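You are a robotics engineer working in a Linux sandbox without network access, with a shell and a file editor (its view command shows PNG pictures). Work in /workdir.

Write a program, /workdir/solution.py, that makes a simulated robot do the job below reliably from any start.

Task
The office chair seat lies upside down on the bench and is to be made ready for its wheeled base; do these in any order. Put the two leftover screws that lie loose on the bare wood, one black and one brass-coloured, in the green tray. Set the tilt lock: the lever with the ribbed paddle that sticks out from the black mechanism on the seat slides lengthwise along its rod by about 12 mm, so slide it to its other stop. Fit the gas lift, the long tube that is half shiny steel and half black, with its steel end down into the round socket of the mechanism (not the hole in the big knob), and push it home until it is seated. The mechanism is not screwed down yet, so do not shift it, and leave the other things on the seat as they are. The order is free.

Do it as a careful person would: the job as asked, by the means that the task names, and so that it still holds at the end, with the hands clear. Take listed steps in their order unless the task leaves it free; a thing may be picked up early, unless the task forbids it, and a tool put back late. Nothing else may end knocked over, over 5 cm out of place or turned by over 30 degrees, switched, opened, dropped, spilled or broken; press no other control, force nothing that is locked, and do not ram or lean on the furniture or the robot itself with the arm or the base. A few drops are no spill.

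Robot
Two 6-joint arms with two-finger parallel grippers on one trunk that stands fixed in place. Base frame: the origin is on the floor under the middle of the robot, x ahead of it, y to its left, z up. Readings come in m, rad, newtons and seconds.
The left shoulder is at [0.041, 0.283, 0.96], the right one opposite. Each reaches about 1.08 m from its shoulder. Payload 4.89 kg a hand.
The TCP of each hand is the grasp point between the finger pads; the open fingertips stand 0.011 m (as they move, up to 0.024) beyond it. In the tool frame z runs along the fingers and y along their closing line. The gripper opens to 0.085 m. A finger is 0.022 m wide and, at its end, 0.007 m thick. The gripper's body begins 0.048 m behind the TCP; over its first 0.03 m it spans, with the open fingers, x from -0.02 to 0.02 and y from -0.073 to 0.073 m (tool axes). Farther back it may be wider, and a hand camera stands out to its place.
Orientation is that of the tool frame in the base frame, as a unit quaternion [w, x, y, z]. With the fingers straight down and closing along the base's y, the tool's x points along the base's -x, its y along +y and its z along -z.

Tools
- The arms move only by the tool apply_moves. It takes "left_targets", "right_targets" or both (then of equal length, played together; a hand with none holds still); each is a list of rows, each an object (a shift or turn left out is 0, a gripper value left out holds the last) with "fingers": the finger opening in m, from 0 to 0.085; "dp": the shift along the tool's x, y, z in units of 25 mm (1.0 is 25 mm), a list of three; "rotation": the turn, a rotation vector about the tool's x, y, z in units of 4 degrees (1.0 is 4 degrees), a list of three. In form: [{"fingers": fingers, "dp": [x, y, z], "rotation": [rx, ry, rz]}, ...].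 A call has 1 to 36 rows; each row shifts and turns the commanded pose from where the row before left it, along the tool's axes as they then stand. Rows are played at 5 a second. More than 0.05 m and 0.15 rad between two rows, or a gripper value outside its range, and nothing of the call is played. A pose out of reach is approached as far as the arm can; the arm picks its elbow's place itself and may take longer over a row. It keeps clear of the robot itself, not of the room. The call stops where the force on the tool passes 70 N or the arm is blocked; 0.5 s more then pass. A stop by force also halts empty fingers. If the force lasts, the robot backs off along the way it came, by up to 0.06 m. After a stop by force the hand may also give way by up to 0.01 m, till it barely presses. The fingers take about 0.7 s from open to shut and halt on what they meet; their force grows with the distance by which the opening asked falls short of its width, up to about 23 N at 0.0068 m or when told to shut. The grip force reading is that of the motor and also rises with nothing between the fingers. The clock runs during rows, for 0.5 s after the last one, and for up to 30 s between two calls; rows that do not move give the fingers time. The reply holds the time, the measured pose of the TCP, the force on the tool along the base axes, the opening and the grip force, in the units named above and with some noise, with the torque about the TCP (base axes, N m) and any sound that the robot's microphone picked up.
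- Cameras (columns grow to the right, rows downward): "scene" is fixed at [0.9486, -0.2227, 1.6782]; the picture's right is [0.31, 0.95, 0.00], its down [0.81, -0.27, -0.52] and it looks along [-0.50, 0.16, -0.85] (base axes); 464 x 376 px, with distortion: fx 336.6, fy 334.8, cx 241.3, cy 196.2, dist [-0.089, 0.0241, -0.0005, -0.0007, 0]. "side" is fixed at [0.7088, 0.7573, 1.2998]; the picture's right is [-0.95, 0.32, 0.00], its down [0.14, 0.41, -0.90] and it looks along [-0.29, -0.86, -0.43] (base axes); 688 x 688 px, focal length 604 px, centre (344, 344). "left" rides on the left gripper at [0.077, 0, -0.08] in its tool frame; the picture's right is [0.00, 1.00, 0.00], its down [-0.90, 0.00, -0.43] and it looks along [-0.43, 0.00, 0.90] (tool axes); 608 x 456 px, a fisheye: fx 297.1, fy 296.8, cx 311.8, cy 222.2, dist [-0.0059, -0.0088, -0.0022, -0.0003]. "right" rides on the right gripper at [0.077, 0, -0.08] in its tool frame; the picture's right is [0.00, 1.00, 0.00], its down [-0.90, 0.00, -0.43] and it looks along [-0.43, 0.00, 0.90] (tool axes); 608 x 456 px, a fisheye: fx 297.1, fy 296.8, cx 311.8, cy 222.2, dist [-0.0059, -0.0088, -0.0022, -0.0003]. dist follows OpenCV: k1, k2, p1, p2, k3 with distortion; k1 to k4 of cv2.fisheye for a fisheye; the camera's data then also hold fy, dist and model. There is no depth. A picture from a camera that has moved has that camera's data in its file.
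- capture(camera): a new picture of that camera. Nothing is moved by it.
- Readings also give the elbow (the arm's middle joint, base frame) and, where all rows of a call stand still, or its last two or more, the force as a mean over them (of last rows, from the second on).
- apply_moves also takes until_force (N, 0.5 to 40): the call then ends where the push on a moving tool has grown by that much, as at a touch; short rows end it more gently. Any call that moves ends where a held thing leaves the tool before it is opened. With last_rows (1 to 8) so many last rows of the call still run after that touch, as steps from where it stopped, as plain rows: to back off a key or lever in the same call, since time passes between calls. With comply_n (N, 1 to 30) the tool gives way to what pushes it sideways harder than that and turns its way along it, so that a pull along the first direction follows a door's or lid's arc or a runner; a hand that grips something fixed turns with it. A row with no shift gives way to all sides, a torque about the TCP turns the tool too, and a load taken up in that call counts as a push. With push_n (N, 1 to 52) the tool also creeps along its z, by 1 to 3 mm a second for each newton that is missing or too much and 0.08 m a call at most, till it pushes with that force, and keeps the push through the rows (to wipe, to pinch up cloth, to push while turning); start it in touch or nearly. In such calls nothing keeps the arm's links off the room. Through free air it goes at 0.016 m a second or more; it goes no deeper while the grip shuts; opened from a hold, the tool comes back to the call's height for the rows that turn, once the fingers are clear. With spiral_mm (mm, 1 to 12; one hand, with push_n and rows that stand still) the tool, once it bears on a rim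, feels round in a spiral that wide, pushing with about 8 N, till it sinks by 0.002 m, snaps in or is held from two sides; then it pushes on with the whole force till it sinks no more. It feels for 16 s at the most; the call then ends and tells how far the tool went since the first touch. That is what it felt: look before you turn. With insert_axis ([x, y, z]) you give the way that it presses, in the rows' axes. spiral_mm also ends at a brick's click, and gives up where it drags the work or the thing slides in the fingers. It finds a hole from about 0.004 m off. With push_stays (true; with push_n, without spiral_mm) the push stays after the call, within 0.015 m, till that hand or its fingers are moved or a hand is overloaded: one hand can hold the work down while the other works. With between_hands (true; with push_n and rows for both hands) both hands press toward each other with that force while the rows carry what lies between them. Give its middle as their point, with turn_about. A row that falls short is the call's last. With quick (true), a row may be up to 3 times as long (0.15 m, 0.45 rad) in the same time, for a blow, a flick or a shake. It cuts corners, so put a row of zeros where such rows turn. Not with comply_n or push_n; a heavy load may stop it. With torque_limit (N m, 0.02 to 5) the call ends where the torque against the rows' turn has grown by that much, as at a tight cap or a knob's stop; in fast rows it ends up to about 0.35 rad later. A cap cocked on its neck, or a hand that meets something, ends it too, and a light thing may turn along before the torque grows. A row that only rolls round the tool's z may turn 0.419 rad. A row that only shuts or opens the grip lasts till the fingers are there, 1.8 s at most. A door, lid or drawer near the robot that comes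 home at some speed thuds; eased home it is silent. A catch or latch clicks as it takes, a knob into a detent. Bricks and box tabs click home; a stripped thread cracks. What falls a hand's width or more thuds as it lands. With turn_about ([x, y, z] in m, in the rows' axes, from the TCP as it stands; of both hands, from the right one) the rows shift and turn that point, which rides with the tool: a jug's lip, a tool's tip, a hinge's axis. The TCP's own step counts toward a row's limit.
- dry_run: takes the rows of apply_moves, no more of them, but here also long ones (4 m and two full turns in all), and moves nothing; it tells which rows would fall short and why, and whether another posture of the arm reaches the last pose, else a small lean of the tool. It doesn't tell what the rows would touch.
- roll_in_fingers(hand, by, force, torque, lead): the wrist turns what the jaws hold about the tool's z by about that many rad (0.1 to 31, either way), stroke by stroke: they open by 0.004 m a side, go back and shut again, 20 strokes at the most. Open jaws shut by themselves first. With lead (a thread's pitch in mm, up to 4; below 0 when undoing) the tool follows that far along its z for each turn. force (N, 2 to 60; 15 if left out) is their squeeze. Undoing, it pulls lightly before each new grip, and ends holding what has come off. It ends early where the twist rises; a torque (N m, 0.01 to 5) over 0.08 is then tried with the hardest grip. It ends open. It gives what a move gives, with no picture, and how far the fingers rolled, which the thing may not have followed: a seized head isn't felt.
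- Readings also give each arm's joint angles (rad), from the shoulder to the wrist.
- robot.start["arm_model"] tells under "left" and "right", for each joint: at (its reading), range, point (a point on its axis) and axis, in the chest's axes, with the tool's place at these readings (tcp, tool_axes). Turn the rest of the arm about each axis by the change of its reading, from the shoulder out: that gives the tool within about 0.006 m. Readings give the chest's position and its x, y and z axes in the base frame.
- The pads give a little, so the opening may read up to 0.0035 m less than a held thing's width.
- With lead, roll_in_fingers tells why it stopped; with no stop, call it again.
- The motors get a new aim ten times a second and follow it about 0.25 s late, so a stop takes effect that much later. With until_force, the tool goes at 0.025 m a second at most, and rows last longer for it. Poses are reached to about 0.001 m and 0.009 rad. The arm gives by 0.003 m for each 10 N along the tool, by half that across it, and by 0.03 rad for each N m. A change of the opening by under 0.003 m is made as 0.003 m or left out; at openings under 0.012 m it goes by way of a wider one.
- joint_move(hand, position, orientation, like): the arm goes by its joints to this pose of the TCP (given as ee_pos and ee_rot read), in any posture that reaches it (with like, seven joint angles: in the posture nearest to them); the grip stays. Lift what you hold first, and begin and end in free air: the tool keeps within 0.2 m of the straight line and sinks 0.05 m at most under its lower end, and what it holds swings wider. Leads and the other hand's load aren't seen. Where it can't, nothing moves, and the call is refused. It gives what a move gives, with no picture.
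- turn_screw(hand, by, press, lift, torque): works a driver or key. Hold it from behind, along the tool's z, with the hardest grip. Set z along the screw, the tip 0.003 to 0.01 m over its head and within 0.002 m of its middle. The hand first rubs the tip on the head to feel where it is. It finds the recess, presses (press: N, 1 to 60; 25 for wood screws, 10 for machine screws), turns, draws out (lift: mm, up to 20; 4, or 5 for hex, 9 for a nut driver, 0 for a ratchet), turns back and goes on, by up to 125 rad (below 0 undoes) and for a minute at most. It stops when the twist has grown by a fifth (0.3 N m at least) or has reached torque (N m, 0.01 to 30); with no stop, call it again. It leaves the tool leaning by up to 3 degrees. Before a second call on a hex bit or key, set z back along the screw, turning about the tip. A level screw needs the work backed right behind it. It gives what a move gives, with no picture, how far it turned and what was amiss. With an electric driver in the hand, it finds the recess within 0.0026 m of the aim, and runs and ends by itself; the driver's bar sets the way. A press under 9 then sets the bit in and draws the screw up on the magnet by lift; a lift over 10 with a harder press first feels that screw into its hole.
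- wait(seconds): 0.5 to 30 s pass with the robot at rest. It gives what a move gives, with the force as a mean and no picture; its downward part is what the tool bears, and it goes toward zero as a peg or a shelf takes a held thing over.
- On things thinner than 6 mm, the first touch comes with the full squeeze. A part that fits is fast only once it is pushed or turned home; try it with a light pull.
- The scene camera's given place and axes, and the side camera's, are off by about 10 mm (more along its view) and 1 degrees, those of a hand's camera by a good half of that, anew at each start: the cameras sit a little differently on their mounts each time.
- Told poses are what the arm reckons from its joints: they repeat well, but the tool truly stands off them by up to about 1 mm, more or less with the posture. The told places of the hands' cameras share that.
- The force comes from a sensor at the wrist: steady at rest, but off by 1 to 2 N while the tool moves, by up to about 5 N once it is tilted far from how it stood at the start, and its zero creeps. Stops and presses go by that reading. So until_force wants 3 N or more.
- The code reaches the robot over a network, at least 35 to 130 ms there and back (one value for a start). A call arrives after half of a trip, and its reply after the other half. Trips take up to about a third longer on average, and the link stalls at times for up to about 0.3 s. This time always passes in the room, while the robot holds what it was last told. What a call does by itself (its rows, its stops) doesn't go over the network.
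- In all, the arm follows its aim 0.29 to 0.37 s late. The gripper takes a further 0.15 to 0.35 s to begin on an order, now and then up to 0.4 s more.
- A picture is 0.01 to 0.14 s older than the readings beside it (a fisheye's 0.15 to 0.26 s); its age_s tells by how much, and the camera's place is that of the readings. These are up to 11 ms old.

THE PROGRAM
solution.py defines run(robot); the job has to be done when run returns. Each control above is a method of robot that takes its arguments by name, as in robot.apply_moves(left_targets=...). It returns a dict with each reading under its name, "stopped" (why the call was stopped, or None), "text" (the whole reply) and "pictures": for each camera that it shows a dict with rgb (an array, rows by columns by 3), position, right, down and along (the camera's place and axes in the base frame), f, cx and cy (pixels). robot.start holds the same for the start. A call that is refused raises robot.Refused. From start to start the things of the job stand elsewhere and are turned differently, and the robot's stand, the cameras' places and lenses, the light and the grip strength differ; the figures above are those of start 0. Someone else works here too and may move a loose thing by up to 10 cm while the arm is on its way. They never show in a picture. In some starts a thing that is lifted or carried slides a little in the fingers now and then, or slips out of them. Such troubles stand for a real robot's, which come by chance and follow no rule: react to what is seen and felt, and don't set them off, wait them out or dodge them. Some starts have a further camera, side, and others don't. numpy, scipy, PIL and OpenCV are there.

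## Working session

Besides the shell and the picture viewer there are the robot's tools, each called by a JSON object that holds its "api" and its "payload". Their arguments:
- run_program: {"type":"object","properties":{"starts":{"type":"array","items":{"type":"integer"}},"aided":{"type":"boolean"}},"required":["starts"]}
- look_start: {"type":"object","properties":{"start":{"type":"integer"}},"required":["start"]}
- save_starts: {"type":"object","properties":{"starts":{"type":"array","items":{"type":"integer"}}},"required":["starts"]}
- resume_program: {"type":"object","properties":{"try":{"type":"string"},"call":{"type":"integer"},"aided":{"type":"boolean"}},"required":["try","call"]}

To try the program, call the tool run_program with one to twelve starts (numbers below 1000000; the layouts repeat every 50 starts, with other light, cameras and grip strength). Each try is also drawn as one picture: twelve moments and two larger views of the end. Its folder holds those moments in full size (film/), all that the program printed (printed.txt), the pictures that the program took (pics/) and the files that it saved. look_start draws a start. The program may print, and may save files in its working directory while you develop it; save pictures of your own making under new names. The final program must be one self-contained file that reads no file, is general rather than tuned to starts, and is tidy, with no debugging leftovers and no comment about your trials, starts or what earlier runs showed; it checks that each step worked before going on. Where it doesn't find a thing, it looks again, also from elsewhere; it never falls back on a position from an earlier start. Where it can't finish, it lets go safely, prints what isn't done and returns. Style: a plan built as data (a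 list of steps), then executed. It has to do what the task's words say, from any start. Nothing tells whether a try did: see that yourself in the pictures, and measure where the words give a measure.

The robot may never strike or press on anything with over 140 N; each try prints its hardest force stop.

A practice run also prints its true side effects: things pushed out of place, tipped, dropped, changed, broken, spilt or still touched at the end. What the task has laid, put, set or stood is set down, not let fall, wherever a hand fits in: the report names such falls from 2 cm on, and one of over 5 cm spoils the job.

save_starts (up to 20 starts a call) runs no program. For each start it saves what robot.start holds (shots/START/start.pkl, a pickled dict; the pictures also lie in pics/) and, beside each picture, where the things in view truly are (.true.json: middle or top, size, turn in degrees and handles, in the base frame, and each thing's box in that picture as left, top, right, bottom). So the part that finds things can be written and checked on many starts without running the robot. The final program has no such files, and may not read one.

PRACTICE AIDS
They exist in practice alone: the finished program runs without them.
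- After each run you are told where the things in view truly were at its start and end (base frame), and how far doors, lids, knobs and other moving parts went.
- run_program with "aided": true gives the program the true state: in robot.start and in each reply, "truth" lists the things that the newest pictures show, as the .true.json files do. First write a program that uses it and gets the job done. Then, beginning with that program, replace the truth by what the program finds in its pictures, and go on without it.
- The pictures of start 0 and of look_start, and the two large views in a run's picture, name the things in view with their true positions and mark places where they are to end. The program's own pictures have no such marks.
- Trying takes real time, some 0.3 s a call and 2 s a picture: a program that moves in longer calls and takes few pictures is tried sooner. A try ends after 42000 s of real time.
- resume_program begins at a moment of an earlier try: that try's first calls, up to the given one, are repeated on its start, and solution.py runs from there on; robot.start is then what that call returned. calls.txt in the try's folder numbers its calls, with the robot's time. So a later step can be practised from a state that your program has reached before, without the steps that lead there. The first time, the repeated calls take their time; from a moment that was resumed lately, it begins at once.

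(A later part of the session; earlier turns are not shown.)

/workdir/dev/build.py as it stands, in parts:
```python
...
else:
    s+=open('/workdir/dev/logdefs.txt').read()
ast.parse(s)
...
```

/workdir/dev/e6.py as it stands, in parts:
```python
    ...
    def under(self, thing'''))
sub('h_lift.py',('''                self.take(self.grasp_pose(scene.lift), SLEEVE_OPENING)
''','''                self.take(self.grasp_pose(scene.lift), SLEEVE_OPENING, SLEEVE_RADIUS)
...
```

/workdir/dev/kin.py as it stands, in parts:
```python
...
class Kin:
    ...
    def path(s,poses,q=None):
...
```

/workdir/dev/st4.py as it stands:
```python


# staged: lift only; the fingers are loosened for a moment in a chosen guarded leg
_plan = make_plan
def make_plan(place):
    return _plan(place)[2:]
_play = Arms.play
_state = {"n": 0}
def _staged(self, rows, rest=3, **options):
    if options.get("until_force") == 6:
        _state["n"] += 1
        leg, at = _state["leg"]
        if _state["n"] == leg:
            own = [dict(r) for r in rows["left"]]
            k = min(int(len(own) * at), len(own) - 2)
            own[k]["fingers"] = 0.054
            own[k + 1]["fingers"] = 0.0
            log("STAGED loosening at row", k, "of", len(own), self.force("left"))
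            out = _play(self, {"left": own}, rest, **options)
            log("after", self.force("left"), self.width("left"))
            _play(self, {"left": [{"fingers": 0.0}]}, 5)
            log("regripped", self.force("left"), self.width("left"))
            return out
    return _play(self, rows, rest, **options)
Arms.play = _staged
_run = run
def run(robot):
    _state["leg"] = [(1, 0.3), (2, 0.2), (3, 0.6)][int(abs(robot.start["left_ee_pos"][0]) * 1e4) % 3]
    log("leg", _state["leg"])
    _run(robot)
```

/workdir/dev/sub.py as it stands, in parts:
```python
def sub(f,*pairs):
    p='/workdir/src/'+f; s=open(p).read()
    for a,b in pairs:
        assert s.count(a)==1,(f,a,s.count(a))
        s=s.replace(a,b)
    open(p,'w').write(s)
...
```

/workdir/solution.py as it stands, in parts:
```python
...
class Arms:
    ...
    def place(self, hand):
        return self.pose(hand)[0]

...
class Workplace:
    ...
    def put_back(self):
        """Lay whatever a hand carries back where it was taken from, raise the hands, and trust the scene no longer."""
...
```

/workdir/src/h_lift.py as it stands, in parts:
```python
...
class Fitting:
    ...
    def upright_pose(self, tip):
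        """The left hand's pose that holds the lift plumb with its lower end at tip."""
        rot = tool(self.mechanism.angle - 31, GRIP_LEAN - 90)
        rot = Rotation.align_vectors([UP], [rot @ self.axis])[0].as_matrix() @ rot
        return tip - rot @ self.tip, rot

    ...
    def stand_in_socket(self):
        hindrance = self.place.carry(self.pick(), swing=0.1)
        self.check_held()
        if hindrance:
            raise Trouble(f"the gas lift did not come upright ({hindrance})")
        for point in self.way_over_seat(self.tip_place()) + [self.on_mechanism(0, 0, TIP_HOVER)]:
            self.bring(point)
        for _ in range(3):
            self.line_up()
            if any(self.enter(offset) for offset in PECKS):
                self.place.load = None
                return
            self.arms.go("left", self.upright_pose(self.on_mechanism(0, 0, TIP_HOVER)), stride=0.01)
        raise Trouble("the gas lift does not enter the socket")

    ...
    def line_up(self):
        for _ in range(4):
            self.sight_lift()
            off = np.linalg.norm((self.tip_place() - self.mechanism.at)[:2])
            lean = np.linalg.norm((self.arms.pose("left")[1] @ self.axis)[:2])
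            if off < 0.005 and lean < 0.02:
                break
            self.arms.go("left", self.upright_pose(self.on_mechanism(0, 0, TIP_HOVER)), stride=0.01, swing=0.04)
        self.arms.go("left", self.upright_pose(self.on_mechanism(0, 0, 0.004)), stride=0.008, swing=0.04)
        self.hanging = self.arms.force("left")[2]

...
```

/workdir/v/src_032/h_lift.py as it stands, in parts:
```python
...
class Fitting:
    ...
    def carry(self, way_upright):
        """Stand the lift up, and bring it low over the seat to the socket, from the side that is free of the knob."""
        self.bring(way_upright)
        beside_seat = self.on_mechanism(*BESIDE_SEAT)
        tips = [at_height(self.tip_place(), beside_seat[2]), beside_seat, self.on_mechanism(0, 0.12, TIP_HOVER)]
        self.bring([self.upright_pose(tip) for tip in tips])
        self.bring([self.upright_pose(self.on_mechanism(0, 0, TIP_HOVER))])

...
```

{"api": "run_program", "payload": {"starts": [1,4,0]}}

```text
start 1: the program ran to its end; ended at 546 s after 291 calls; force stops 0; side effects: none; picture: runs/046_start1/film.png
truly, at the start (base frame, m): extra long blackened cross-head screw middle [0.415, -0.035, 0.754], turned -90.0 degrees; green parts tray middle [0.283, -0.118, 0.762], turned -13.0 degrees; brass-coloured cross-head screw middle [0.434, 0.139, 0.764], turned -128.0 degrees; tilt housing middle [0.782, -0.053, 0.856], turned to -0.0 degrees (shut 0.0, open 14.0); cross-head screw middle [0.615, -0.265, 0.815], turned -90.0 degrees; scrap of clear wrapping film middle [0.566, -0.225, 0.83], its own corners [[0.546, -0.188, 0.825], [0.536, -0.257, 0.825], [0.585, -0.259, 0.825], [0.594, -0.201, 0.825]], 87% lying open; cross-head screw middle [0.749, -0.274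, 0.815], turned -90.0 degrees; height lever middle [0.824, -0.265, 0.87], turned to -0.0 degrees (shut 0.0, open 25.0); black screwdriver middle [0.643, -0.17, 0.838], turned -147.0 degrees; left front armrest thread middle [0.575, 0.15, 0.79], slid to -0.0 (shut 0.0, open 0.0); tilt tension knob middle [0.74, -0.047, 0.911], turned to 360.0 degrees (shut 0.0, open 1080.0); cross-head screw middle [0.708, 0.14, 0.815], turned -90.0 degrees; long cross-head screw middle [0.656, -0.008, 0.829], turned -37.0 degrees; gas lift middle [0.485, 0.266, 0.775], turned 90.0 degrees; cross-head screw middle [0.654, -0.031, 0.829], turned -62.0 degrees; cross-head screw middle [0.665, -0.037, 0.829], turned -78.0 degrees
truly, at the end (base frame, m): extra long blackened cross-head screw middle [0.415, -0.035, 0.754], turned -90.0 degrees; green parts tray middle [0.283, -0.118, 0.762], turned -13.0 degrees; brass-coloured cross-head screw middle [0.434, 0.139, 0.764], turned -128.0 degrees; tilt lock slide of the height lever middle [0.842, 0.001, 0.861], slid to 0.012 (shut 0.0, open 0.012); tilt housing middle [0.781, -0.054, 0.856], turned to -0.0 degrees (shut 0.0, open 14.0); cross-head screw middle [0.513, 0.6, 0.758], turned -82.0 degrees; cross-head screw middle [0.518, 0.624, 0.758], turned -126.0 degrees; red screw tray middle [0.53, 0.61, 0.762], turned -90.0 degrees; cross-head screw middle [0.542, 0.618, 0.758], turned 140.0 degrees; cross-head screw middle [0.513, 0.642, 0.758], turned -114.0 degrees; driver bit middle [0.64, 0.612, 0.77], turned to 0.0 degrees (shut 0.0, open 360.0); screw-in key middle [0.64, 0.682, 0.791], slid to -0.0 (shut 0.0, open 0.003); screw-out key middle [0.64, 0.708, 0.791], slid to -0.0 (shut 0.0, open 0.003); cross-head screw middle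 [0.615, -0.265, 0.815], turned -90.0 degrees; scrap of clear wrapping film middle [0.565, -0.225, 0.83], its own corners [[0.546, -0.188, 0.825], [0.536, -0.257, 0.825], [0.585, -0.26, 0.825], [0.594, -0.201, 0.825]], 86% lying open; blue washer tray middle [0.53, 0.77, 0.762], turned -90.0 degrees
truly, parts that move: tilt housing turns from 0 (shut) to 14 (open) degrees: -0 at the start, -0 to -0 on the way, -0 at the end; height lever turns from 0 (shut) to 25 (open) degrees: -0 at the start, -0 to -0 on the way, -0 at the end; left front armrest thread slides from 0 (shut) to 0 (open) mm: -0 at the start, -0 to -0 on the way, -0 at the end; tilt tension knob turns from 0 (shut) to 1080 (open) degrees: 360 at the start, 360 to 360 on the way, 360 at the end; gas lift sleeve turns from 0 (shut) to 360 (open) degrees: 0 at the start, -0.9 to 0 on the way, -0.7 at the end; sliding end of the gas lift slides from 0 (shut) to 85 (open) mm: 0.5 at the start, 0 to 0.7 on the way, 0.7 at the end; right rear armrest thread slides from 0 (shut) to 0 (open) mm: -0 at the start, -0 to -0 on the way, -0 at the end; rear right plate thread slides from 0 (shut) to 0 (open) mm: -0 at the start, -0 to -0 on the way, -0 at the end
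stand the gas lift in the socket: the gas lift's sleeve is not in the fingers
stand the gas lift in the socket: the gas lift's sleeve is not in the fingers
all done

start 4: the program ran to its end; ended at 351 s after 173 calls; force stops 0; side effects: none; picture: runs/046_start4/film.png
truly, at the start (base frame, m): extra long blackened cross-head screw middle [0.465, -0.035, 0.754], turned -90.0 degrees; green parts tray middle [0.355, -0.235, 0.762], turned -107.0 degrees; brass-coloured cross-head screw middle [0.486, 0.034, 0.764], turned -101.0 degrees; tilt housing middle [0.832, -0.053, 0.856], turned to -0.0 degrees (shut 0.0, open 14.0); scrap of clear wrapping film middle [0.616, -0.225, 0.83], its own corners [[0.596, -0.188, 0.825], [0.586, -0.257, 0.825], [0.635, -0.259, 0.825], [0.644, -0.201, 0.825]], 87% lying open; cross-head screw middle [0.665, -0.265, 0.815], turned -90.0 degrees; gas lift middle [0.535, 0.266, 0.775], turned 90.0 degrees; gas lift release pin middle [0.386, 0.266, 0.775], slid to -0.0 (shut 0.0, open 0.007); gas lift sleeve middle [0.679, 0.266, 0.775], turned to 0.0 degrees (shut 0.0, open 360.0); cross-head screw middle [0.758, 0.14, 0.815], turned -90.0 degrees; black screwdriver middle [0.693, -0.17, 0.838], turned -147.0 degrees; long cross-head screw middle [0.706, -0.008, 0.829], turned -37.0 degrees; cross-head screw middle [0.704, -0.031, 0.829], turned -62.0 degrees; tilt tension knob middle [0.79, -0.047, 0.911], turned to 360.0 degrees (shut 0.0, open 1080.0); cross-head screw middle [0.715, -0.037, 0.829], turned -78.0 degrees; height lever middle [0.874, -0.265, 0.87], turned to -0.0 degrees (shut 0.0, open 25.0)
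truly, at the end (base frame, m): extra long blackened cross-head screw middle [0.465, -0.035, 0.754], turned -90.0 degrees; green parts tray middle [0.355, -0.235, 0.762], turned -107.0 degrees; brass-coloured cross-head screw middle [0.486, 0.034, 0.764], turned -101.0 degrees; tilt lock slide of the height lever middle [0.892, 0.002, 0.861], slid to 0.012 (shut 0.0, open 0.012); tilt housing middle [0.831, -0.052, 0.856], turned to -0.0 degrees (shut 0.0, open 14.0); cross-head screw middle [0.574, 0.574, 0.758], turned 174.0 degrees; red screw tray middle [0.58, 0.61, 0.762], turned -90.0 degrees; scrap of clear wrapping film middle [0.615, -0.225, 0.83], its own corners [[0.596, -0.188, 0.825], [0.585, -0.256, 0.825], [0.635, -0.259, 0.825], [0.644, -0.2, 0.825]], 87% lying open
truly, parts that move: tilt housing turns from 0 (shut) to 14 (open) degrees: -0 at the start, -0 to -0 on the way, -0 at the end; gas lift release pin slides from 0 (shut) to 7 (open) mm: -0 at the start, -0 to 1.2 on the way, -0 at the end; gas lift sleeve turns from 0 (shut) to 360 (open) degrees: 0 at the start, -0.1 to 0.1 on the way, 0.1 at the end; tilt tension knob turns from 0 (shut) to 1080 (open) degrees: 360 at the start, 360 to 360 on the way, 360 at the end; height lever turns from 0 (shut) to 25 (open) degrees: -0 at the start, -0 to -0 on the way, -0 at the end; tilt lock slide of the height lever slides from 0 (shut) to 12 (open) mm: 0 at the start, 0 to 12 on the way, 12 at the end; left front armrest thread slides from 0 (shut) to 0 (open) mm: -0 at the start, -0 to -0 on the way, -0 at the end; right bench drawer slides from 0 (shut) to 330 (open) mm: 0 at the start, 0 to 0 on the way, 0 at the end
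stand the gas lift in the socket: the gas lift is not seen to be held near its middle
all done

start 0: the program ran to its end; ended at 366 s after 184 calls; force stops 0; side effects: none; picture: runs/046_start0/film.png
truly, at the start (base frame, m): extra long blackened cross-head screw middle [0.415, -0.035, 0.754], turned -90.0 degrees; green parts tray middle [0.28, -0.208, 0.762], turned -65.0 degrees; brass-coloured cross-head screw middle [0.221, 0.031, 0.764], turned 9.0 degrees; tilt housing middle [0.782, -0.053, 0.856], turned to -0.0 degrees (shut 0.0, open 14.0); cross-head screw middle [0.615, -0.265, 0.815], turned -90.0 degrees; height lever middle [0.824, -0.265, 0.87], turned to -0.0 degrees (shut 0.0, open 25.0); scrap of clear wrapping film middle [0.566, -0.225, 0.83], its own corners [[0.546, -0.188, 0.825], [0.536, -0.257, 0.825], [0.585, -0.259, 0.825], [0.594, -0.201, 0.825]], 87% lying open; cross-head screw middle [0.749, -0.274, 0.815], turned -90.0 degrees; left front armrest thread middle [0.575, 0.15, 0.79], slid to -0.0 (shut 0.0, open 0.0); cross-head screw middle [0.708, 0.14, 0.815], turned -90.0 degrees; gas lift sleeve middle [0.629, 0.266, 0.775], turned to 0.0 degrees (shut 0.0, open 360.0); gas lift middle [0.485, 0.266, 0.775], turned 90.0 degrees; sliding end of the gas lift middle [0.68, 0.266, 0.775], slid to 0.0005 (shut 0.0, open 0.085); black screwdriver middle [0.643, -0.17, 0.838], turned -147.0 degrees; long cross-head screw middle [0.656, -0.008, 0.829], turned -37.0 degrees; cross-head screw middle [0.759, 0.063, 0.829], turned 62.0 degrees
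truly, at the end (base frame, m): extra long blackened cross-head screw middle [0.415, -0.035, 0.754], turned -90.0 degrees; green parts tray middle [0.28, -0.208, 0.762], turned -65.0 degrees; brass-coloured cross-head screw middle [0.221, 0.031, 0.764], turned 9.0 degrees; tilt lock slide of the height lever middle [0.842, 0.002, 0.861], slid to 0.012 (shut 0.0, open 0.012); tilt housing middle [0.781, -0.053, 0.856], turned to -0.0 degrees (shut 0.0, open 14.0); red screw tray middle [0.53, 0.61, 0.762], turned -90.0 degrees; driver bit middle [0.64, 0.612, 0.77], turned to 0.0 degrees (shut 0.0, open 360.0); screw-in key middle [0.64, 0.682, 0.791], slid to -0.0 (shut 0.0, open 0.003); screw-out key middle [0.64, 0.708, 0.791], slid to -0.0 (shut 0.0, open 0.003); cross-head screw middle [0.615, -0.265, 0.815], turned -90.0 degrees; scrap of clear wrapping film middle [0.565, -0.225, 0.83], its own corners [[0.546, -0.188, 0.825], [0.536, -0.257, 0.825], [0.585, -0.259, 0.825], [0.594, -0.201, 0.825]], 87% lying open; blue washer tray middle [0.53, 0.77, 0.762], turned -90.0 degrees; cordless screwdriver middle [0.64, 0.725, 0.77], turned 180.0 degrees
truly, parts that move: tilt housing turns from 0 (shut) to 14 (open) degrees: -0 at the start, -0 to -0 on the way, -0 at the end; height lever turns from 0 (shut) to 25 (open) degrees: -0 at the start, -0 to -0 on the way, -0 at the end; left front armrest thread slides from 0 (shut) to 0 (open) mm: -0 at the start, -0 to -0 on the way, -0 at the end; gas lift sleeve turns from 0 (shut) to 360 (open) degrees: 0 at the start, -0.1 to 0 on the way, -0 at the end; sliding end of the gas lift slides from 0 (shut) to 85 (open) mm: 0.5 at the start, 0 to 0.6 on the way, 0.6 at the end; tilt tension knob turns from 0 (shut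) to 1080 (open) degrees: 360 at the start, 360 to 360 on the way, 360 at the end; right rear armrest thread slides from 0 (shut) to 0 (open) mm: -0 at the start, -0 to -0 on the way, -0 at the end; gas lift release pin slides from 0 (shut) to 7 (open) mm: -0 at the start, -0 to -0 on the way, -0 at the end
stand the gas lift in the socket: the gas lift is not seen to be held near its middle
all done
```

```bash
cd /workdir; for s in 1 4 0; do echo "#### $s"; grep -v "^press\|^slide\|^miss" runs/046_start$s/log.txt | cut -c1-230 | awk '/== push the gas/{exit} {print}'; done
```

```text
#### 1
leg (1 0.3)
== stand the gas lift in the socket
scene 0.75 ([0.283 -0.118 0.775] 166.6 0.8679) ([0.5405 0.2645 0.775] 0.8 0.7518) ([0.82 -0.0545 0.878] -5 0.9476) {black:([0.415 -0.035 0.755] 18 False 0.8081) brass:([0.4345 0.1375 0.776] 0 True 0.7001)}
way [0.4975 0.2639 1] 0.8
lift close ([0.5405 0.265 0.775] -8.882e-16 0.6063) [0 0.5 0] [0.5625 0.2648 0.775]
taken 0.0503
held 0.002 0.471
heard: thud, thud
stopped: stopped in row 7 (left hand): the held thing left the tool; the commanded pose is now the measured one 67.3 [0.5814 0.2653 0.8941] [0.4502 -0.5196 1.081] 0 0.0853
TROUBLE Trouble the gas lift's sleeve is not in the fingers
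== stand the gas lift in the socket
scene 0.7494 ([0.283 -0.118 0.7744] 166.6 0.869) ([0.561 0.2015 0.7744] 4.2 0.5772) ([0.82 -0.0545 0.8774] -4 0.9425) {black:([0.416 -0.0345 0.7544] 18 False 0.8007) brass:([0.434 0.138 0.7754] 0 True 0.761)}
drag (([0.4862 0.196 0.7834] [-0.9372 -0.0732 0.3411 -0.0688 0.9973 0.025 -0.342 0 -0.9397]) [-0.0044 0.0598 0])
lift close ([0.5615 0.202 0.7744] 3.4 0.4934) [0.5 0.5 0] [0.4862 0.196 0.7834]
taken 0.0275
dragged [-3.8 59.46 -0.6257] 0.0272 [-0.12 -3.34 -0.61]
scene 0.75 ([0.2845 -0.118 0.775] 166.6 0.8481) ([0.557 0.258 0.775] 4.2 0.7587) ([0.82 -0.0545 0.878] -5 0.9345) {black:([0.4155 -0.035 0.755] 18 False 0.8072) brass:([0.4335 0.139 0.776] 0 True 0.7069)}
way [0.4642 0.2512 1] 4.2
lift close ([0.557 0.2585 0.775] 4.2 0.619) [0.0013 0.4634 0] [0.5789 0.2596 0.775]
taken 0.0503
held 6.939e-17 0.4344
stopped: stopped in row 6 (left hand): the held thing left the tool; the commanded pose is now the measured one 221.5 [0.585 0.2604 0.8763] [0.4509 -0.5199 1.081] 0.0109 0.0853
TROUBLE Trouble the gas lift's sleeve is not in the fingers
== stand the gas lift in the socket
scene 0.7499 ([0.283 -0.118 0.7749] 166.6 0.8705) ([0.568 0.2109 0.7749] 5.8 0.5952) ([0.82 -0.0545 0.8779] -4 0.9336) {black:([0.4155 -0.035 0.7549] 18 False 0.7998) brass:([0.4335 0.139 0.7759] 0 True 0.7381)}
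drag (([0.4934 0.2034 0.7839] [-0.9349 -0.1011 0.3403 -0.095 0.9949 0.0346 -0.342 0 -0.9397]) [-0.0061 0.0597 0])
lift close ([0.5685 0.2099 0.7749] 5.8 0.507) [0.5 -1 0] [0.4934 0.2034 0.7839]
taken 0.0275
dragged [-5.487 59.43 0.5819] 0.0275 [-0.17 -3.7 -0.5]
scene 0.7498 ([0.283 -0.118 0.7748] 166.6 0.8724) ([0.563 0.2685 0.7748] 5.8 0.7854) ([0.82 -0.0545 0.8778] -4 0.9337) {black:([0.416 -0.0345 0.7548] 18 False 0.7816) brass:([0.434 0.138 0.7758] 0 True 0.7104)}
way [0.4705 0.2591 0.9998] 5.8
lift close ([0.563 0.2689 0.7748] 5.8 0.6174) [0.0026 0.4495 0] [0.5849 0.2707 0.7748]
taken 0.0503
held -0.0005 0.435
held 0.0025 0.8123
STAGED loosening at row 2 of 8 [1.17 0.92 -8.61]
stopped: stopped in row 3 (left hand): the force on the tool changed by as much as was asked; the commanded pose now lies on the row's line, as far along as the tool got 379.9 [0.4707 0.2591 1.024] [0.4493 -0.5194 1.081] 0.0541 0.
after [1 1 -0.4] 0.0541
regripped [0.64 0.55 -0.76] 0.0507
held -0.052 0.8008
held 6.939e-17 0.7292
stopped: stopped in row 11 (left hand): the force on the tool changed by as much as was asked; the commanded pose now lies on the row's line, as far along as the tool got 398.5 [0.6651 0.1965 1.144] [0.4496 -0.5197 1.081] 0.05 0.0
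held -0.0045 0.7282
held -0.0045 0.7212
held -0.0095 0.7416
held 0.0005 0.7524
held 0.0005 0.7413
tube [-2.908 1.706 12.49] [-0.0207 0.027 0.9994] 0.4368 (([-1.6 -0.8 0] 0.8168) ([-0.2 -2.6 0] 0.7826))
socket [0.8202 -0.0541 0.8778] tip [0.8167 -0.0523 0.9346]
held -0.0075 0.7664
tube [0.636 0.1318 7.5] [0.0012 -0.0064 1] 0.4581 (([-0.4 -2.8 0] 0.8052) ([-2 -1.4 0] 0.8144))
socket [0.8201 -0.0542 0.8778] tip [0.8196 -0.0535 0.9231]
stopped: stopped in row 19 (left hand): the force on the tool changed by as much as was asked; the commanded pose now lies on the row's line, as far along as the tool got 446.4 [0.8276 -0.0625 1.12] [0.7344 -0.1095 1.028] 0.05 0.0
held -0.008 0.7545
entered [0 0 0] [-0.9345 -0.2178 -39.25] -8.77
#### 4
leg (2 0.2)
== stand the gas lift in the socket
scene 0.7496 ([0.355 -0.234 0.7746] 72.4 0.788) ([0.591 0.2645 0.7746] 0.8 0.7628) ([0.8695 -0.0545 0.8776] -5 0.9332) {black:([0.464 -0.035 0.7546] 18 False 0.7941) brass:([0.485 0.034 0.7756] 0 True 0.7262)}
way [0.498 0.2632 0.9996] 0.8
lift close ([0.59 0.2665 0.7746] -8.882e-16 0.684) [-1 2 0] [0.613 0.2648 0.7746]
taken 0.0505
held -0.001 0.5009
held 0.003 0.7592
held 0.002 0.7306
STAGED loosening at row 2 of 10 [-2.9 -1.21 -11.45]
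heard: thud
stopped: stopped in row 3 (left hand): the force on the tool changed by as much as was asked; the commanded pose now lies on the row's line, as far along as the tool got 79.2 [0.5472 0.2488 1.093] [0.4504 -0.5204 1.078] 0.0536 0.0
after [-2.6 -1.2 -1.3] 0.0536
regripped [-3.11 -1.07 -1] 0.0476
held -0.054 0.07779
stopped: stopped in row 20 (left hand): the force on the tool changed by as much as was asked; the commanded pose now lies on the row's line, as far along as the tool got 92.4 [0.4987 0.2635 1.094] [0.4504 -0.5202 1.078] 0.0467 0.
sounded -0.1194
TROUBLE Trouble the gas lift is not seen to be held near its middle
== stand the gas lift in the socket
scene 0.7498 ([0.3565 -0.2345 0.7748] 72.6 0.7987) ([0.5995 0.2605 0.7748] 2.4 0.7856) ([0.8695 -0.053 0.8778] -3 0.9284) {black:([0.4655 -0.0345 0.7548] 18 False 0.8084) brass:([0.485 0.033 0.7758] 0 True 0.6903)}
way [0.5066 0.2566 0.9998] 2.4
lift close ([0.599 0.2624 0.7748] 1.6 0.6859) [-0.4996 1.972 0] [0.6215 0.2614 0.7748]
taken 0.0505
held -0.0015 0.474
held 0.0005 0.812
held -0.0005 0.7808
held -0.0005 0.7806
held -0.0025 0.8159
held -0.0025 0.8142
held -0.0025 0.8125
tube [4.697 -2.634 -0.4999] [-0.0108 0.0096 0.9999] 0.4611 (([-1 -1.2 0] 0.831) ([-0.6 -2.2 0] 0.7916))
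socket [0.8691 -0.0538 0.8778] tip [0.8746 -0.0559 0.9219]
held -0.001 0.8463
tube [-0.2201 -0.1466 0] [-0.0022 -0.0015 1] 0.4644 (([0 -1.6 0] 0.7998) ([-1.4 -0.4 0] 0.817))
socket [0.8694 -0.0531 0.8778] tip [0.8692 -0.0538 0.9226]
stopped: stopped in row 18 (left hand): the force on the tool changed by as much as was asked; the commanded pose now lies on the row's line, as far along as the tool got 252.7 [0.8673 -0.0515 1.073] [0.7851 -0.1111 1.028] 0.0505 
held -0.001 0.8331
entered [0 0 0] [0.1281 0.1831 -30.37] -8.75
#### 0
leg (3 0.6)
== stand the gas lift in the socket
scene 0.7501 ([0.2805 -0.2075 0.7751] 115 0.8663) ([0.5405 0.2645 0.7751] 0.8 0.7424) ([0.82 -0.0545 0.8781] -5 0.9198) {black:([0.415 -0.035 0.7551] 18 False 0.7916) brass:([0.2215 0.031 0.7761] 0 True 0.5783)}
way [0.4975 0.2639 1] 0.8
lift close ([0.5405 0.265 0.7751] 0.8 0.6102) [0 0.493 0] [0.5625 0.2648 0.7751]
taken 0.0503
held 0.0015 0.5072
held 0.001 0.8828
held -0.0005 0.7817
held 6.939e-17 0.7998
STAGED loosening at row 5 of 9 [4.11 4.04 -8.8]
stopped: stopped in row 6 (left hand): the force on the tool changed by as much as was asked; the commanded pose now lies on the row's line, as far along as the tool got 90 [0.7604 0.1243 1.124] [0.4504 -0.5201 1.08] 0.0538 0.085
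after [4.1 3.4 0.5] 0.0538
regripped [3.8 4 -0.02] 0.0507
held 0.0175 0.1315
stopped: stopped in row 4 (left hand): the force on the tool changed by as much as was asked; the commanded pose now lies on the row's line, as far along as the tool got 110.2 [0.4986 0.2625 1.05] [0.4506 -0.52 1.08] 0.0503 0.085
sounded -0.07492
TROUBLE Trouble the gas lift is not seen to be held near its middle
== stand the gas lift in the socket
scene 0.75 ([0.2805 -0.2075 0.775] 115 0.8637) ([0.549 0.2615 0.775] 2.4 0.7639) ([0.82 -0.053 0.878] -4 0.9459) {black:([0.415 -0.035 0.755] 18 False 0.791) brass:([0.2215 0.031 0.776] 0 True 0.6185)}
way [0.506 0.2597 1] 2.4
lift close ([0.549 0.2635 0.775] 1.6 0.6089) [0.0002 1.986 0] [0.571 0.2624 0.775]
taken 0.0503
held 0.002 0.4827
held 0.002 0.8719
held 0.001 0.7997
held 0.001 0.7955
held 0.0005 0.8221
held 0.001 0.8279
held 0.001 0.8096
tube [6.968 -1.783 1.999] [-0.0256 0.0045 0.9997] 0.598 (([-0.6 -0.8 0] 0.8344) ([0.4 -2.6 0] 0.7851))
socket [0.8208 -0.0529 0.878] tip [0.8277 -0.0534 0.9245]
held -0.0005 0.82
tube [-0.221 -0.1456 0] [0.0088 0.0058 0.9999] 0.5904 (([-0.6 -2.2 0] 0.777) ([-2.2 -1 0] 0.8243))
socket [0.8205 -0.0526 0.878] tip [0.8193 -0.0541 0.9228]
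stopped: stopped in row 18 (left hand): the force on the tool changed by as much as was asked; the commanded pose now lies on the row's line, as far along as the tool got 267.1 [0.8168 -0.0527 1.07] [0.7356 -0.1078 1.028] 0.0503 0
held -0.0005 0.8361
entered [0 0 0] [-0.5565 1.197 -30.67] -8.55
```

```bash
cd /workdir && cat > /tmp/e2.py <<'EOF'
import sys; sys.path.insert(0,'/workdir/dev')
from sub import *
sub('h_lift.py',('''        for _ in range(3):
            hindrance = self.place.carry([self.upright_pose(point)]''','''        for _ in range(4):
            hindrance = self.place.carry([self.upright_pose(point)]'''))
EOF
python3 /tmp/e2.py && python3 dev/build.py && cp solution.py v/sol_047.py && rm -rf v/src_047 && cp -r src v/src_047
```

```text
1468 lines
```

{"api": "run_program", "payload": {"starts": [3339,35,18,103]}}

```text
start 3339: the program ran to its end; ended at 310 s after 163 calls; force stops 0; side effects: none; picture: runs/047_start3339/film.png
truly, at the start (base frame, m): extra long blackened cross-head screw middle [0.415, -0.035, 0.754], turned -90.0 degrees; green parts tray middle [0.417, -0.161, 0.762], turned 165.0 degrees; brass-coloured cross-head screw middle [0.596, 0.211, 0.764], turned -161.0 degrees; tilt housing middle [0.782, -0.053, 0.856], turned to -0.0 degrees (shut 0.0, open 14.0); scrap of clear wrapping film middle [0.566, -0.225, 0.83], its own corners [[0.546, -0.188, 0.825], [0.536, -0.257, 0.825], [0.585, -0.259, 0.825], [0.594, -0.201, 0.825]], 87% lying open; cross-head screw middle [0.615, -0.265, 0.815], turned -90.0 degrees; cross-head screw middle [0.708, 0.14, 0.815], turned -90.0 degrees; long cross-head screw middle [0.656, -0.008, 0.829], turned -37.0 degrees; black screwdriver middle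 [0.643, -0.17, 0.838], turned -147.0 degrees; tilt tension knob middle [0.74, -0.047, 0.911], turned to 360.0 degrees (shut 0.0, open 1080.0); gas lift middle [0.485, 0.266, 0.775], turned 90.0 degrees; cross-head screw middle [0.654, -0.031, 0.829], turned -62.0 degrees; cross-head screw middle [0.665, -0.037, 0.829], turned -78.0 degrees; gas lift sleeve middle [0.629, 0.266, 0.775], turned to 0.0 degrees (shut 0.0, open 360.0); cross-head screw middle [0.759, 0.063, 0.829], turned 62.0 degrees; cross-head screw middle [0.754, 0.042, 0.829], turned 18.0 degrees
truly, at the end (base frame, m): extra long blackened cross-head screw middle [0.398, -0.155, 0.758], turned -78.0 degrees; green parts tray middle [0.417, -0.161, 0.762], turned 165.0 degrees; brass-coloured cross-head screw middle [0.436, -0.175, 0.759], turned -178.0 degrees; tilt housing middle [0.781, -0.053, 0.856], turned to -0.0 degrees (shut 0.0, open 14.0); cross-head screw middle [0.524, 0.574, 0.758], turned 174.0 degrees; cross-head screw middle [0.513, 0.6, 0.758], turned -82.0 degrees; cross-head screw middle [0.551, 0.577, 0.758], turned -54.0 degrees; cross-head screw middle [0.518, 0.624, 0.758], turned -126.0 degrees; red screw tray middle [0.53, 0.61, 0.762], turned -90.0 degrees; cross-head screw middle [0.542, 0.618, 0.758], turned 140.0 degrees; cross-head screw middle [0.513, 0.642, 0.758], turned -114.0 degrees; driver bit middle [0.64, 0.612, 0.77], turned to 0.0 degrees (shut 0.0, open 360.0); screw-in key middle [0.64, 0.682, 0.791], slid to -0.0 (shut 0.0, open 0.003); screw-out key middle [0.64, 0.708, 0.791], slid to -0.0 (shut 0.0, open 0.003); cross-head screw middle [0.615, -0.265, 0.815], turned -90.0 degrees; scrap of clear wrapping film middle [0.565, -0.225, 0.83], its own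 corners [[0.546, -0.188, 0.825], [0.536, -0.257, 0.825], [0.585, -0.259, 0.825], [0.594, -0.201, 0.825]], 87% lying open
truly, parts that move: tilt housing turns from 0 (shut) to 14 (open) degrees: -0 at the start, -0 to -0 on the way, -0 at the end; tilt tension knob turns from 0 (shut) to 1080 (open) degrees: 360 at the start, 360 to 360 on the way, 360 at the end; gas lift sleeve turns from 0 (shut) to 360 (open) degrees: 0 at the start, 0 to 0.1 on the way, 0.1 at the end; height lever turns from 0 (shut) to 25 (open) degrees: -0 at the start, -0 to -0 on the way, -0 at the end; left front armrest thread slides from 0 (shut) to 0 (open) mm: -0 at the start, -0 to -0 on the way, -0 at the end; right rear armrest thread slides from 0 (shut) to 0 (open) mm: -0 at the start, -0 to -0 on the way, -0 at the end; gas lift release pin slides from 0 (shut) to 7 (open) mm: -0 at the start, -0 to -0 on the way, -0 at the end; front right plate thread slides from 0 (shut) to 0 (open) mm: -0 at the start, -0 to -0 on the way, -0 at the end
all done

start 35: the program ran to its end; ended at 302 s after 153 calls; force stops 0; side effects: none; picture: runs/047_start35/film.png
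truly, at the start (base frame, m): extra long blackened cross-head screw middle [0.465, -0.035, 0.754], turned -90.0 degrees; green parts tray middle [0.375, -0.144, 0.762], turned 121.0 degrees; brass-coloured cross-head screw middle [0.368, -0.001, 0.764], turned 15.0 degrees; tilt housing middle [0.832, -0.053, 0.856], turned to -0.0 degrees (shut 0.0, open 14.0); scrap of clear wrapping film middle [0.616, -0.225, 0.83], its own corners [[0.596, -0.188, 0.825], [0.586, -0.256, 0.825], [0.635, -0.259, 0.825], [0.644, -0.2, 0.825]], 87% lying open; cross-head screw middle [0.665, -0.265, 0.815], turned -90.0 degrees; gas lift middle [0.535, 0.266, 0.775], turned 90.0 degrees; black screwdriver middle [0.693, -0.17, 0.838], turned -147.0 degrees; gas lift sleeve middle [0.679, 0.266, 0.775], turned to 0.0 degrees (shut 0.0, open 360.0); cross-head screw middle [0.758, 0.14, 0.815], turned -90.0 degrees; long cross-head screw middle [0.706, -0.008, 0.829], turned -37.0 degrees; cross-head screw middle [0.704, -0.031, 0.829], turned -62.0 degrees; tilt tension knob middle [0.79, -0.046, 0.911], turned to 360.0 degrees (shut 0.0, open 1080.0); height lever middle [0.874, -0.265, 0.87], turned to -0.0 degrees (shut 0.0, open 25.0); cross-head screw middle [0.715, -0.037, 0.829], turned -77.0 degrees; cross-head screw middle [0.809, 0.063, 0.829], turned 62.0 degrees
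truly, at the end (base frame, m): extra long blackened cross-head screw middle [0.367, -0.127, 0.758], turned -93.0 degrees; green parts tray middle [0.375, -0.144, 0.762], turned 121.0 degrees; brass-coloured cross-head screw middle [0.38, -0.163, 0.758], turned 86.0 degrees; tilt housing middle [0.831, -0.053, 0.856], turned to -0.0 degrees (shut 0.0, open 14.0); cross-head screw middle [0.573, 0.575, 0.758], turned 174.0 degrees; cross-head screw middle [0.563, 0.6, 0.758], turned -82.0 degrees; red screw tray middle [0.58, 0.61, 0.762], turned -90.0 degrees; cross-head screw middle [0.601, 0.577, 0.758], turned -54.0 degrees; scrap of clear wrapping film middle [0.616, -0.225, 0.83], its own corners [[0.596, -0.188, 0.825], [0.586, -0.256, 0.825], [0.635, -0.259, 0.825], [0.644, -0.2, 0.825]], 86% lying open
truly, parts that move: tilt housing turns from 0 (shut) to 14 (open) degrees: -0 at the start, -0 to -0 on the way, -0 at the end; gas lift sleeve turns from 0 (shut) to 360 (open) degrees: 0 at the start, 0 to 0.1 on the way, 0 at the end; tilt tension knob turns from 0 (shut) to 1080 (open) degrees: 360 at the start, 360 to 360 on the way, 360 at the end; height lever turns from 0 (shut) to 25 (open) degrees: -0 at the start, -0 to -0 on the way, -0 at the end; left front armrest thread slides from 0 (shut) to 0 (open) mm: -0 at the start, -0 to -0 on the way, -0 at the end; gas lift release pin slides from 0 (shut) to 7 (open) mm: -0 at the start, -0 to -0 on the way, -0 at the end; right bench drawer slides from 0 (shut) to 330 (open) mm: 0 at the start, 0 to 0 on the way, 0 at the end; tilt lock slide of the height lever slides from 0 (shut) to 12 (open) mm: 0 at the start, 0 to 0 on the way, 0 at the end
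all done

start 18: the program ran to its end; ended at 314 s after 161 calls; force stops 0; side effects: none; picture: runs/047_start18/film.png
truly, at the start (base frame, m): extra long blackened cross-head screw middle [0.465, -0.035, 0.754], turned -90.0 degrees; green parts tray middle [0.326, -0.022, 0.762], turned 141.0 degrees; brass-coloured cross-head screw middle [0.488, 0.135, 0.764], turned 29.0 degrees; tilt housing middle [0.832, -0.053, 0.856], turned to -0.0 degrees (shut 0.0, open 14.0); scrap of clear wrapping film middle [0.616, -0.225, 0.83], its own corners [[0.596, -0.188, 0.825], [0.586, -0.257, 0.825], [0.635, -0.259, 0.825], [0.644, -0.201, 0.825]], 87% lying open; gas lift middle [0.535, 0.266, 0.775], turned 90.0 degrees; cross-head screw middle [0.665, -0.265, 0.815], turned -90.0 degrees; cross-head screw middle [0.758, 0.14, 0.815], turned -90.0 degrees; gas lift sleeve middle [0.679, 0.266, 0.775], turned to 0.0 degrees (shut 0.0, open 360.0); gas lift release pin middle [0.386, 0.266, 0.775], slid to -0.0 (shut 0.0, open 0.007); black screwdriver middle [0.693, -0.17, 0.838], turned -147.0 degrees; long cross-head screw middle [0.706, -0.008, 0.829], turned -37.0 degrees; cross-head screw middle [0.704, -0.031, 0.829], turned -62.0 degrees; sliding end of the gas lift middle [0.73, 0.266, 0.775], slid to 0.0005 (shut 0.0, open 0.085); cross-head screw middle [0.715, -0.037, 0.829], turned -78.0 degrees; tilt tension knob middle [0.79, -0.047, 0.911], turned to 360.0 degrees (shut 0.0, open 1080.0)
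truly, at the end (base frame, m): extra long blackened cross-head screw middle [0.31, -0.009, 0.758], turned -64.0 degrees; green parts tray middle [0.326, -0.022, 0.762], turned 141.0 degrees; brass-coloured cross-head screw middle [0.349, -0.04, 0.759], turned 48.0 degrees; tilt lock slide of the height lever middle [0.893, 0.002, 0.861], slid to 0.012 (shut 0.0, open 0.012); tilt housing middle [0.832, -0.053, 0.856], turned to -0.0 degrees (shut 0.0, open 14.0); cross-head screw middle [0.574, 0.574, 0.758], turned 174.0 degrees; cross-head screw middle [0.563, 0.6, 0.758], turned -82.0 degrees; red screw tray middle [0.58, 0.61, 0.762], turned -90.0 degrees; cross-head screw middle [0.601, 0.577, 0.758], turned -54.0 degrees; driver bit middle [0.69, 0.612, 0.77], turned to 0.0 degrees (shut 0.0, open 360.0); screw-in key middle [0.69, 0.682, 0.791], slid to -0.0 (shut 0.0, open 0.003); scrap of clear wrapping film middle [0.616, -0.225, 0.83], its own corners [[0.596, -0.188, 0.825], [0.586, -0.257, 0.825], [0.636, -0.259, 0.825], [0.644, -0.201, 0.825]], 87% lying open; screw-out key middle [0.69, 0.708, 0.791], slid to -0.0 (shut 0.0, open 0.003); blue washer tray middle [0.58, 0.77, 0.762], turned -90.0 degrees; cordless screwdriver middle [0.69, 0.725, 0.77], turned 180.0 degrees
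truly, parts that move: tilt housing turns from 0 (shut) to 14 (open) degrees: -0 at the start, -0 to -0 on the way, -0 at the end; gas lift sleeve turns from 0 (shut) to 360 (open) degrees: 0 at the start, 0 to 0.1 on the way, 0.1 at the end; gas lift release pin slides from 0 (shut) to 7 (open) mm: -0 at the start, -0 to -0 on the way, -0 at the end; sliding end of the gas lift slides from 0 (shut) to 85 (open) mm: 0.5 at the start, 0.3 to 1 on the way, 1 at the end; tilt tension knob turns from 0 (shut) to 1080 (open) degrees: 360 at the start, 360 to 360 on the way, 360 at the end; left front armrest thread slides from 0 (shut) to 0 (open) mm: -0 at the start, -0 to -0 on the way, -0 at the end; height lever turns from 0 (shut) to 25 (open) degrees: -0 at the start, -0 to -0 on the way, -0 at the end; tilt lock slide of the height lever slides from 0 (shut) to 12 (open) mm: 0 at the start, 0 to 12 on the way, 12 at the end
all done

start 103: the program ran to its end; ended at 319 s after 166 calls; force stops 0; side effects: none; picture: runs/047_start103/film.png
truly, at the start (base frame, m): extra long blackened cross-head screw middle [0.515, -0.085, 0.754], turned -90.0 degrees; green parts tray middle [0.396, -0.143, 0.762], turned 91.0 degrees; brass-coloured cross-head screw middle [0.61, 0.169, 0.764], turned 20.0 degrees; tilt housing middle [0.882, -0.103, 0.856], turned to -0.0 degrees (shut 0.0, open 14.0); scrap of clear wrapping film middle [0.666, -0.275, 0.83], its own corners [[0.646, -0.238, 0.825], [0.636, -0.307, 0.825], [0.685, -0.309, 0.825], [0.694, -0.251, 0.825]], 87% lying open; cross-head screw middle [0.715, -0.315, 0.815], turned -90.0 degrees; black screwdriver middle [0.743, -0.22, 0.838], turned -147.0 degrees; gas lift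 middle [0.585, 0.216, 0.775], turned 90.0 degrees; gas lift release pin middle [0.436, 0.216, 0.775], slid to -0.0 (shut 0.0, open 0.007); height lever middle [0.924, -0.315, 0.87], turned to -0.0 degrees (shut 0.0, open 25.0); tilt tension knob middle [0.84, -0.097, 0.911], turned to 360.0 degrees (shut 0.0, open 1080.0); gas lift sleeve middle [0.729, 0.216, 0.775], turned to 0.0 degrees (shut 0.0, open 360.0); washer middle [0.769, -0.099, 0.826], turned -90.0 degrees; cross-head screw middle [0.765, -0.087, 0.829], turned -78.0 degrees; cross-head screw middle [0.754, -0.081, 0.829], turned -62.0 degrees; cross-head screw middle [0.808, 0.09, 0.815], turned -90.0 degrees
truly, at the end (base frame, m): extra long blackened cross-head screw middle [0.395, -0.124, 0.758], turned -92.0 degrees; green parts tray middle [0.396, -0.143, 0.762], turned 91.0 degrees; brass-coloured cross-head screw middle [0.395, -0.173, 0.759], turned -79.0 degrees; tilt lock slide of the height lever middle [0.943, -0.047, 0.861], slid to 0.012 (shut 0.0, open 0.012); tilt housing middle [0.882, -0.102, 0.856], turned to -0.0 degrees (shut 0.0, open 14.0); cross-head screw middle [0.613, 0.55, 0.758], turned -82.0 degrees; cross-head screw middle [0.624, 0.524, 0.758], turned 174.0 degrees; red screw tray middle [0.63, 0.56, 0.762], turned -90.0 degrees; cross-head screw middle [0.651, 0.527, 0.758], turned -54.0 degrees; scrap of clear wrapping film middle [0.665, -0.275, 0.83], its own corners [[0.646, -0.237, 0.825], [0.636, -0.306, 0.825], [0.685, -0.309, 0.825], [0.694, -0.25, 0.825]], 87% lying open; driver bit middle [0.74, 0.562, 0.77], turned to 0.0 degrees (shut 0.0, open 360.0)
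truly, parts that move: tilt housing turns from 0 (shut) to 14 (open) degrees: -0 at the start, -0 to -0 on the way, -0 at the end; gas lift release pin slides from 0 (shut) to 7 (open) mm: -0 at the start, -0 to -0 on the way, -0 at the end; height lever turns from 0 (shut) to 25 (open) degrees: -0 at the start, -0 to -0 on the way, -0 at the end; tilt tension knob turns from 0 (shut) to 1080 (open) degrees: 360 at the start, 360 to 360 on the way, 360 at the end; gas lift sleeve turns from 0 (shut) to 360 (open) degrees: 0 at the start, -0.1 to 0 on the way, 0 at the end; sliding end of the gas lift slides from 0 (shut) to 85 (open) mm: 0.5 at the start, 0.3 to 1 on the way, 1 at the end; left front armrest thread slides from 0 (shut) to 0 (open) mm: -0 at the start, -0 to -0 on the way, -0 at the end; right bench drawer slides from 0 (shut) to 330 (open) mm: 0 at the start, 0 to 0 on the way, 0 at the end
all done
```

```bash
cd /workdir && sed -n '/== slide the tilt/,$p' runs/047_start35/log.txt | cut -c1-150; tail -3 runs/047_start35/calls.txt; for s in 3339 35 18 103; do echo "## $s"; grep -c . runs/047_start$s/log.txt; grep "held \|stopped.*left hand\|heard" runs/047_start$s/log.txt | cut -c1-110 | tr '\n' ';'; echo; done; cat dev/peek.py; cp dev/peek.py solution.py
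```

```text
== slide the tilt lock
lever ([0.8651 -0.2556 0.866] 83.39 0.3715) [-0.8411 -5.612 -0.1482]
press 0.003 4.56 0.03079
press 0.003 9.74 0.03089
press 0.002104 12.93 0.03097
press 0.000828 14.67 0.03107
rod 0.008 [0.2051 -0.0146 0.1747] [1.25 -0.5 1.08]
slide 0.1 3.4 [1.05 -3.5 2.17] [1.9 -0.8 11.86]
slide 0.2 3.5 [1.06 -3.56 2.16] [1.83 -0.84 11.79]
slide 0.4 6.8 [0.24 -6.88 2.3] [1.81 -0.56 11.67]
slide 1.9 5.4 [0.04 -5.43 2.33] [1.83 -0.71 11.67]
slide 3.8 3 [1.51 -3.1 1.95] [1.72 -0.77 11.61]
slide 4.9 3.3 [0.57 -3.31 1.97] [1.72 -0.77 11.58]
slide 6.1 3.3 [-0.54 -3.32 2.06] [1.8 -0.76 11.46]
slide 6.4 3.3 [1.74 -3.44 1.9] [1.53 -0.71 11.51]
slide 7.5 3.2 [-0.48 -3.22 2.31] [1.71 -0.69 11.4]
slide 8.9 3.3 [-0.05 -3.33 2.3] [1.65 -0.68 11.31]
heard: click
slide 11.8 0.1 [0.82 -0.16 2.26] [1.61 -0.9 11.32]
slide 11.9 1.9 [-1.01 -1.79 2.05] [1.66 -0.72 11.26]
slide 12 3.1 [-1.36 -3.06 1.85] [1.62 -0.63 11.21]
slide 12 6.9 [-2.22 -6.8 2.05] [1.63 -0.42 11.12]
press -0.003 9.32 0.03166
press -0.003 4.1 0.03166
press -0.00164 1.84 0.03156
press -0.000736 0.16 0.03156
lever ([0.8658 -0.2432 0.8659] 83.4 0.3503) [-0.167 6.781 -0.2183]
== let go of the gas lift
standing [0.0056 0.0108 0.9999] 0.4544
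== take the right hand away
== take the left hand away
151 293.2 s capture
152 297.7 s apply_moves
153 302.1 s apply_moves
## 3339
83
held -0.0005 0.4962;held 0.0015 0.803;held -0.0005 0.7331;held 6.939e-17 0.756;held 6.939e-17 0.7939;held -0.006 0.8393;held 6.939e-17 0.8188;held -0.0005 0.8381;stopped: stopped in row 18 (left hand): the force on the tool changed by as much as was asked; the commanded p;held -0.001 0.8471;heard: snap;heard: click;
## 35
80
held 6.939e-17 0.456;held 0.0045 0.6859;held 0.0045 0.7029;held 0.004 0.6419;held 0.004 0.6969;held 0.0015 0.7341;held 0.0015 0.7135;stopped: stopped in row 18 (left hand): the force on the tool changed by as much as was asked; the commanded p;held -0.001 0.7169;heard: snap;heard: click;
## 18
85
held 0.0025 0.4807;held 0.0035 0.8228;held -0.0035 0.7835;held -0.0055 0.7984;held 6.939e-17 0.8079;held 6.939e-17 0.7994;held 6.939e-17 0.7938;held -0.0025 0.7871;stopped: stopped in row 19 (left hand): the force on the tool changed by as much as was asked; the commanded p;held -0.002 0.8264;heard: snap;heard: click;
## 103
92
held 0.0005 0.5081;held 0.001 0.8579;held 0.001 0.8104;held -0.0015 0.7875;held -0.006 0.7935;held -0.003 0.8357;held -0.0035 0.8235;held -0.0025 0.829;stopped: stopped in row 19 (left hand): the force on the tool changed by as much as was asked; the commanded p;held -0.0015 0.8413;heard: snap;heard: click;
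"""Throwaway: after the end of a try, look at the lever and the lift and print their true state."""
import numpy as np
from scipy.spatial.transform import Rotation
def run(robot):
    seen = {}
    def note(r):
        for t in r.get("truth", []):
            seen[t.get("name") or t.get("what") or str(t)[:40]] = t
    note(robot.start)
    for p in ([0.8, -0.42, 1.15],):
        robot.joint_move(hand="right", position=p, orientation=[0, 0, 1, 0])
        note(robot.capture(camera="right"))
    note(robot.capture(camera="scene"))
    for k, t in seen.items():
        if any(w in str(k) for w in ("tilt", "gas lift", "lever")):
            print({a: b for a, b in t.items() if a != "box"})
```

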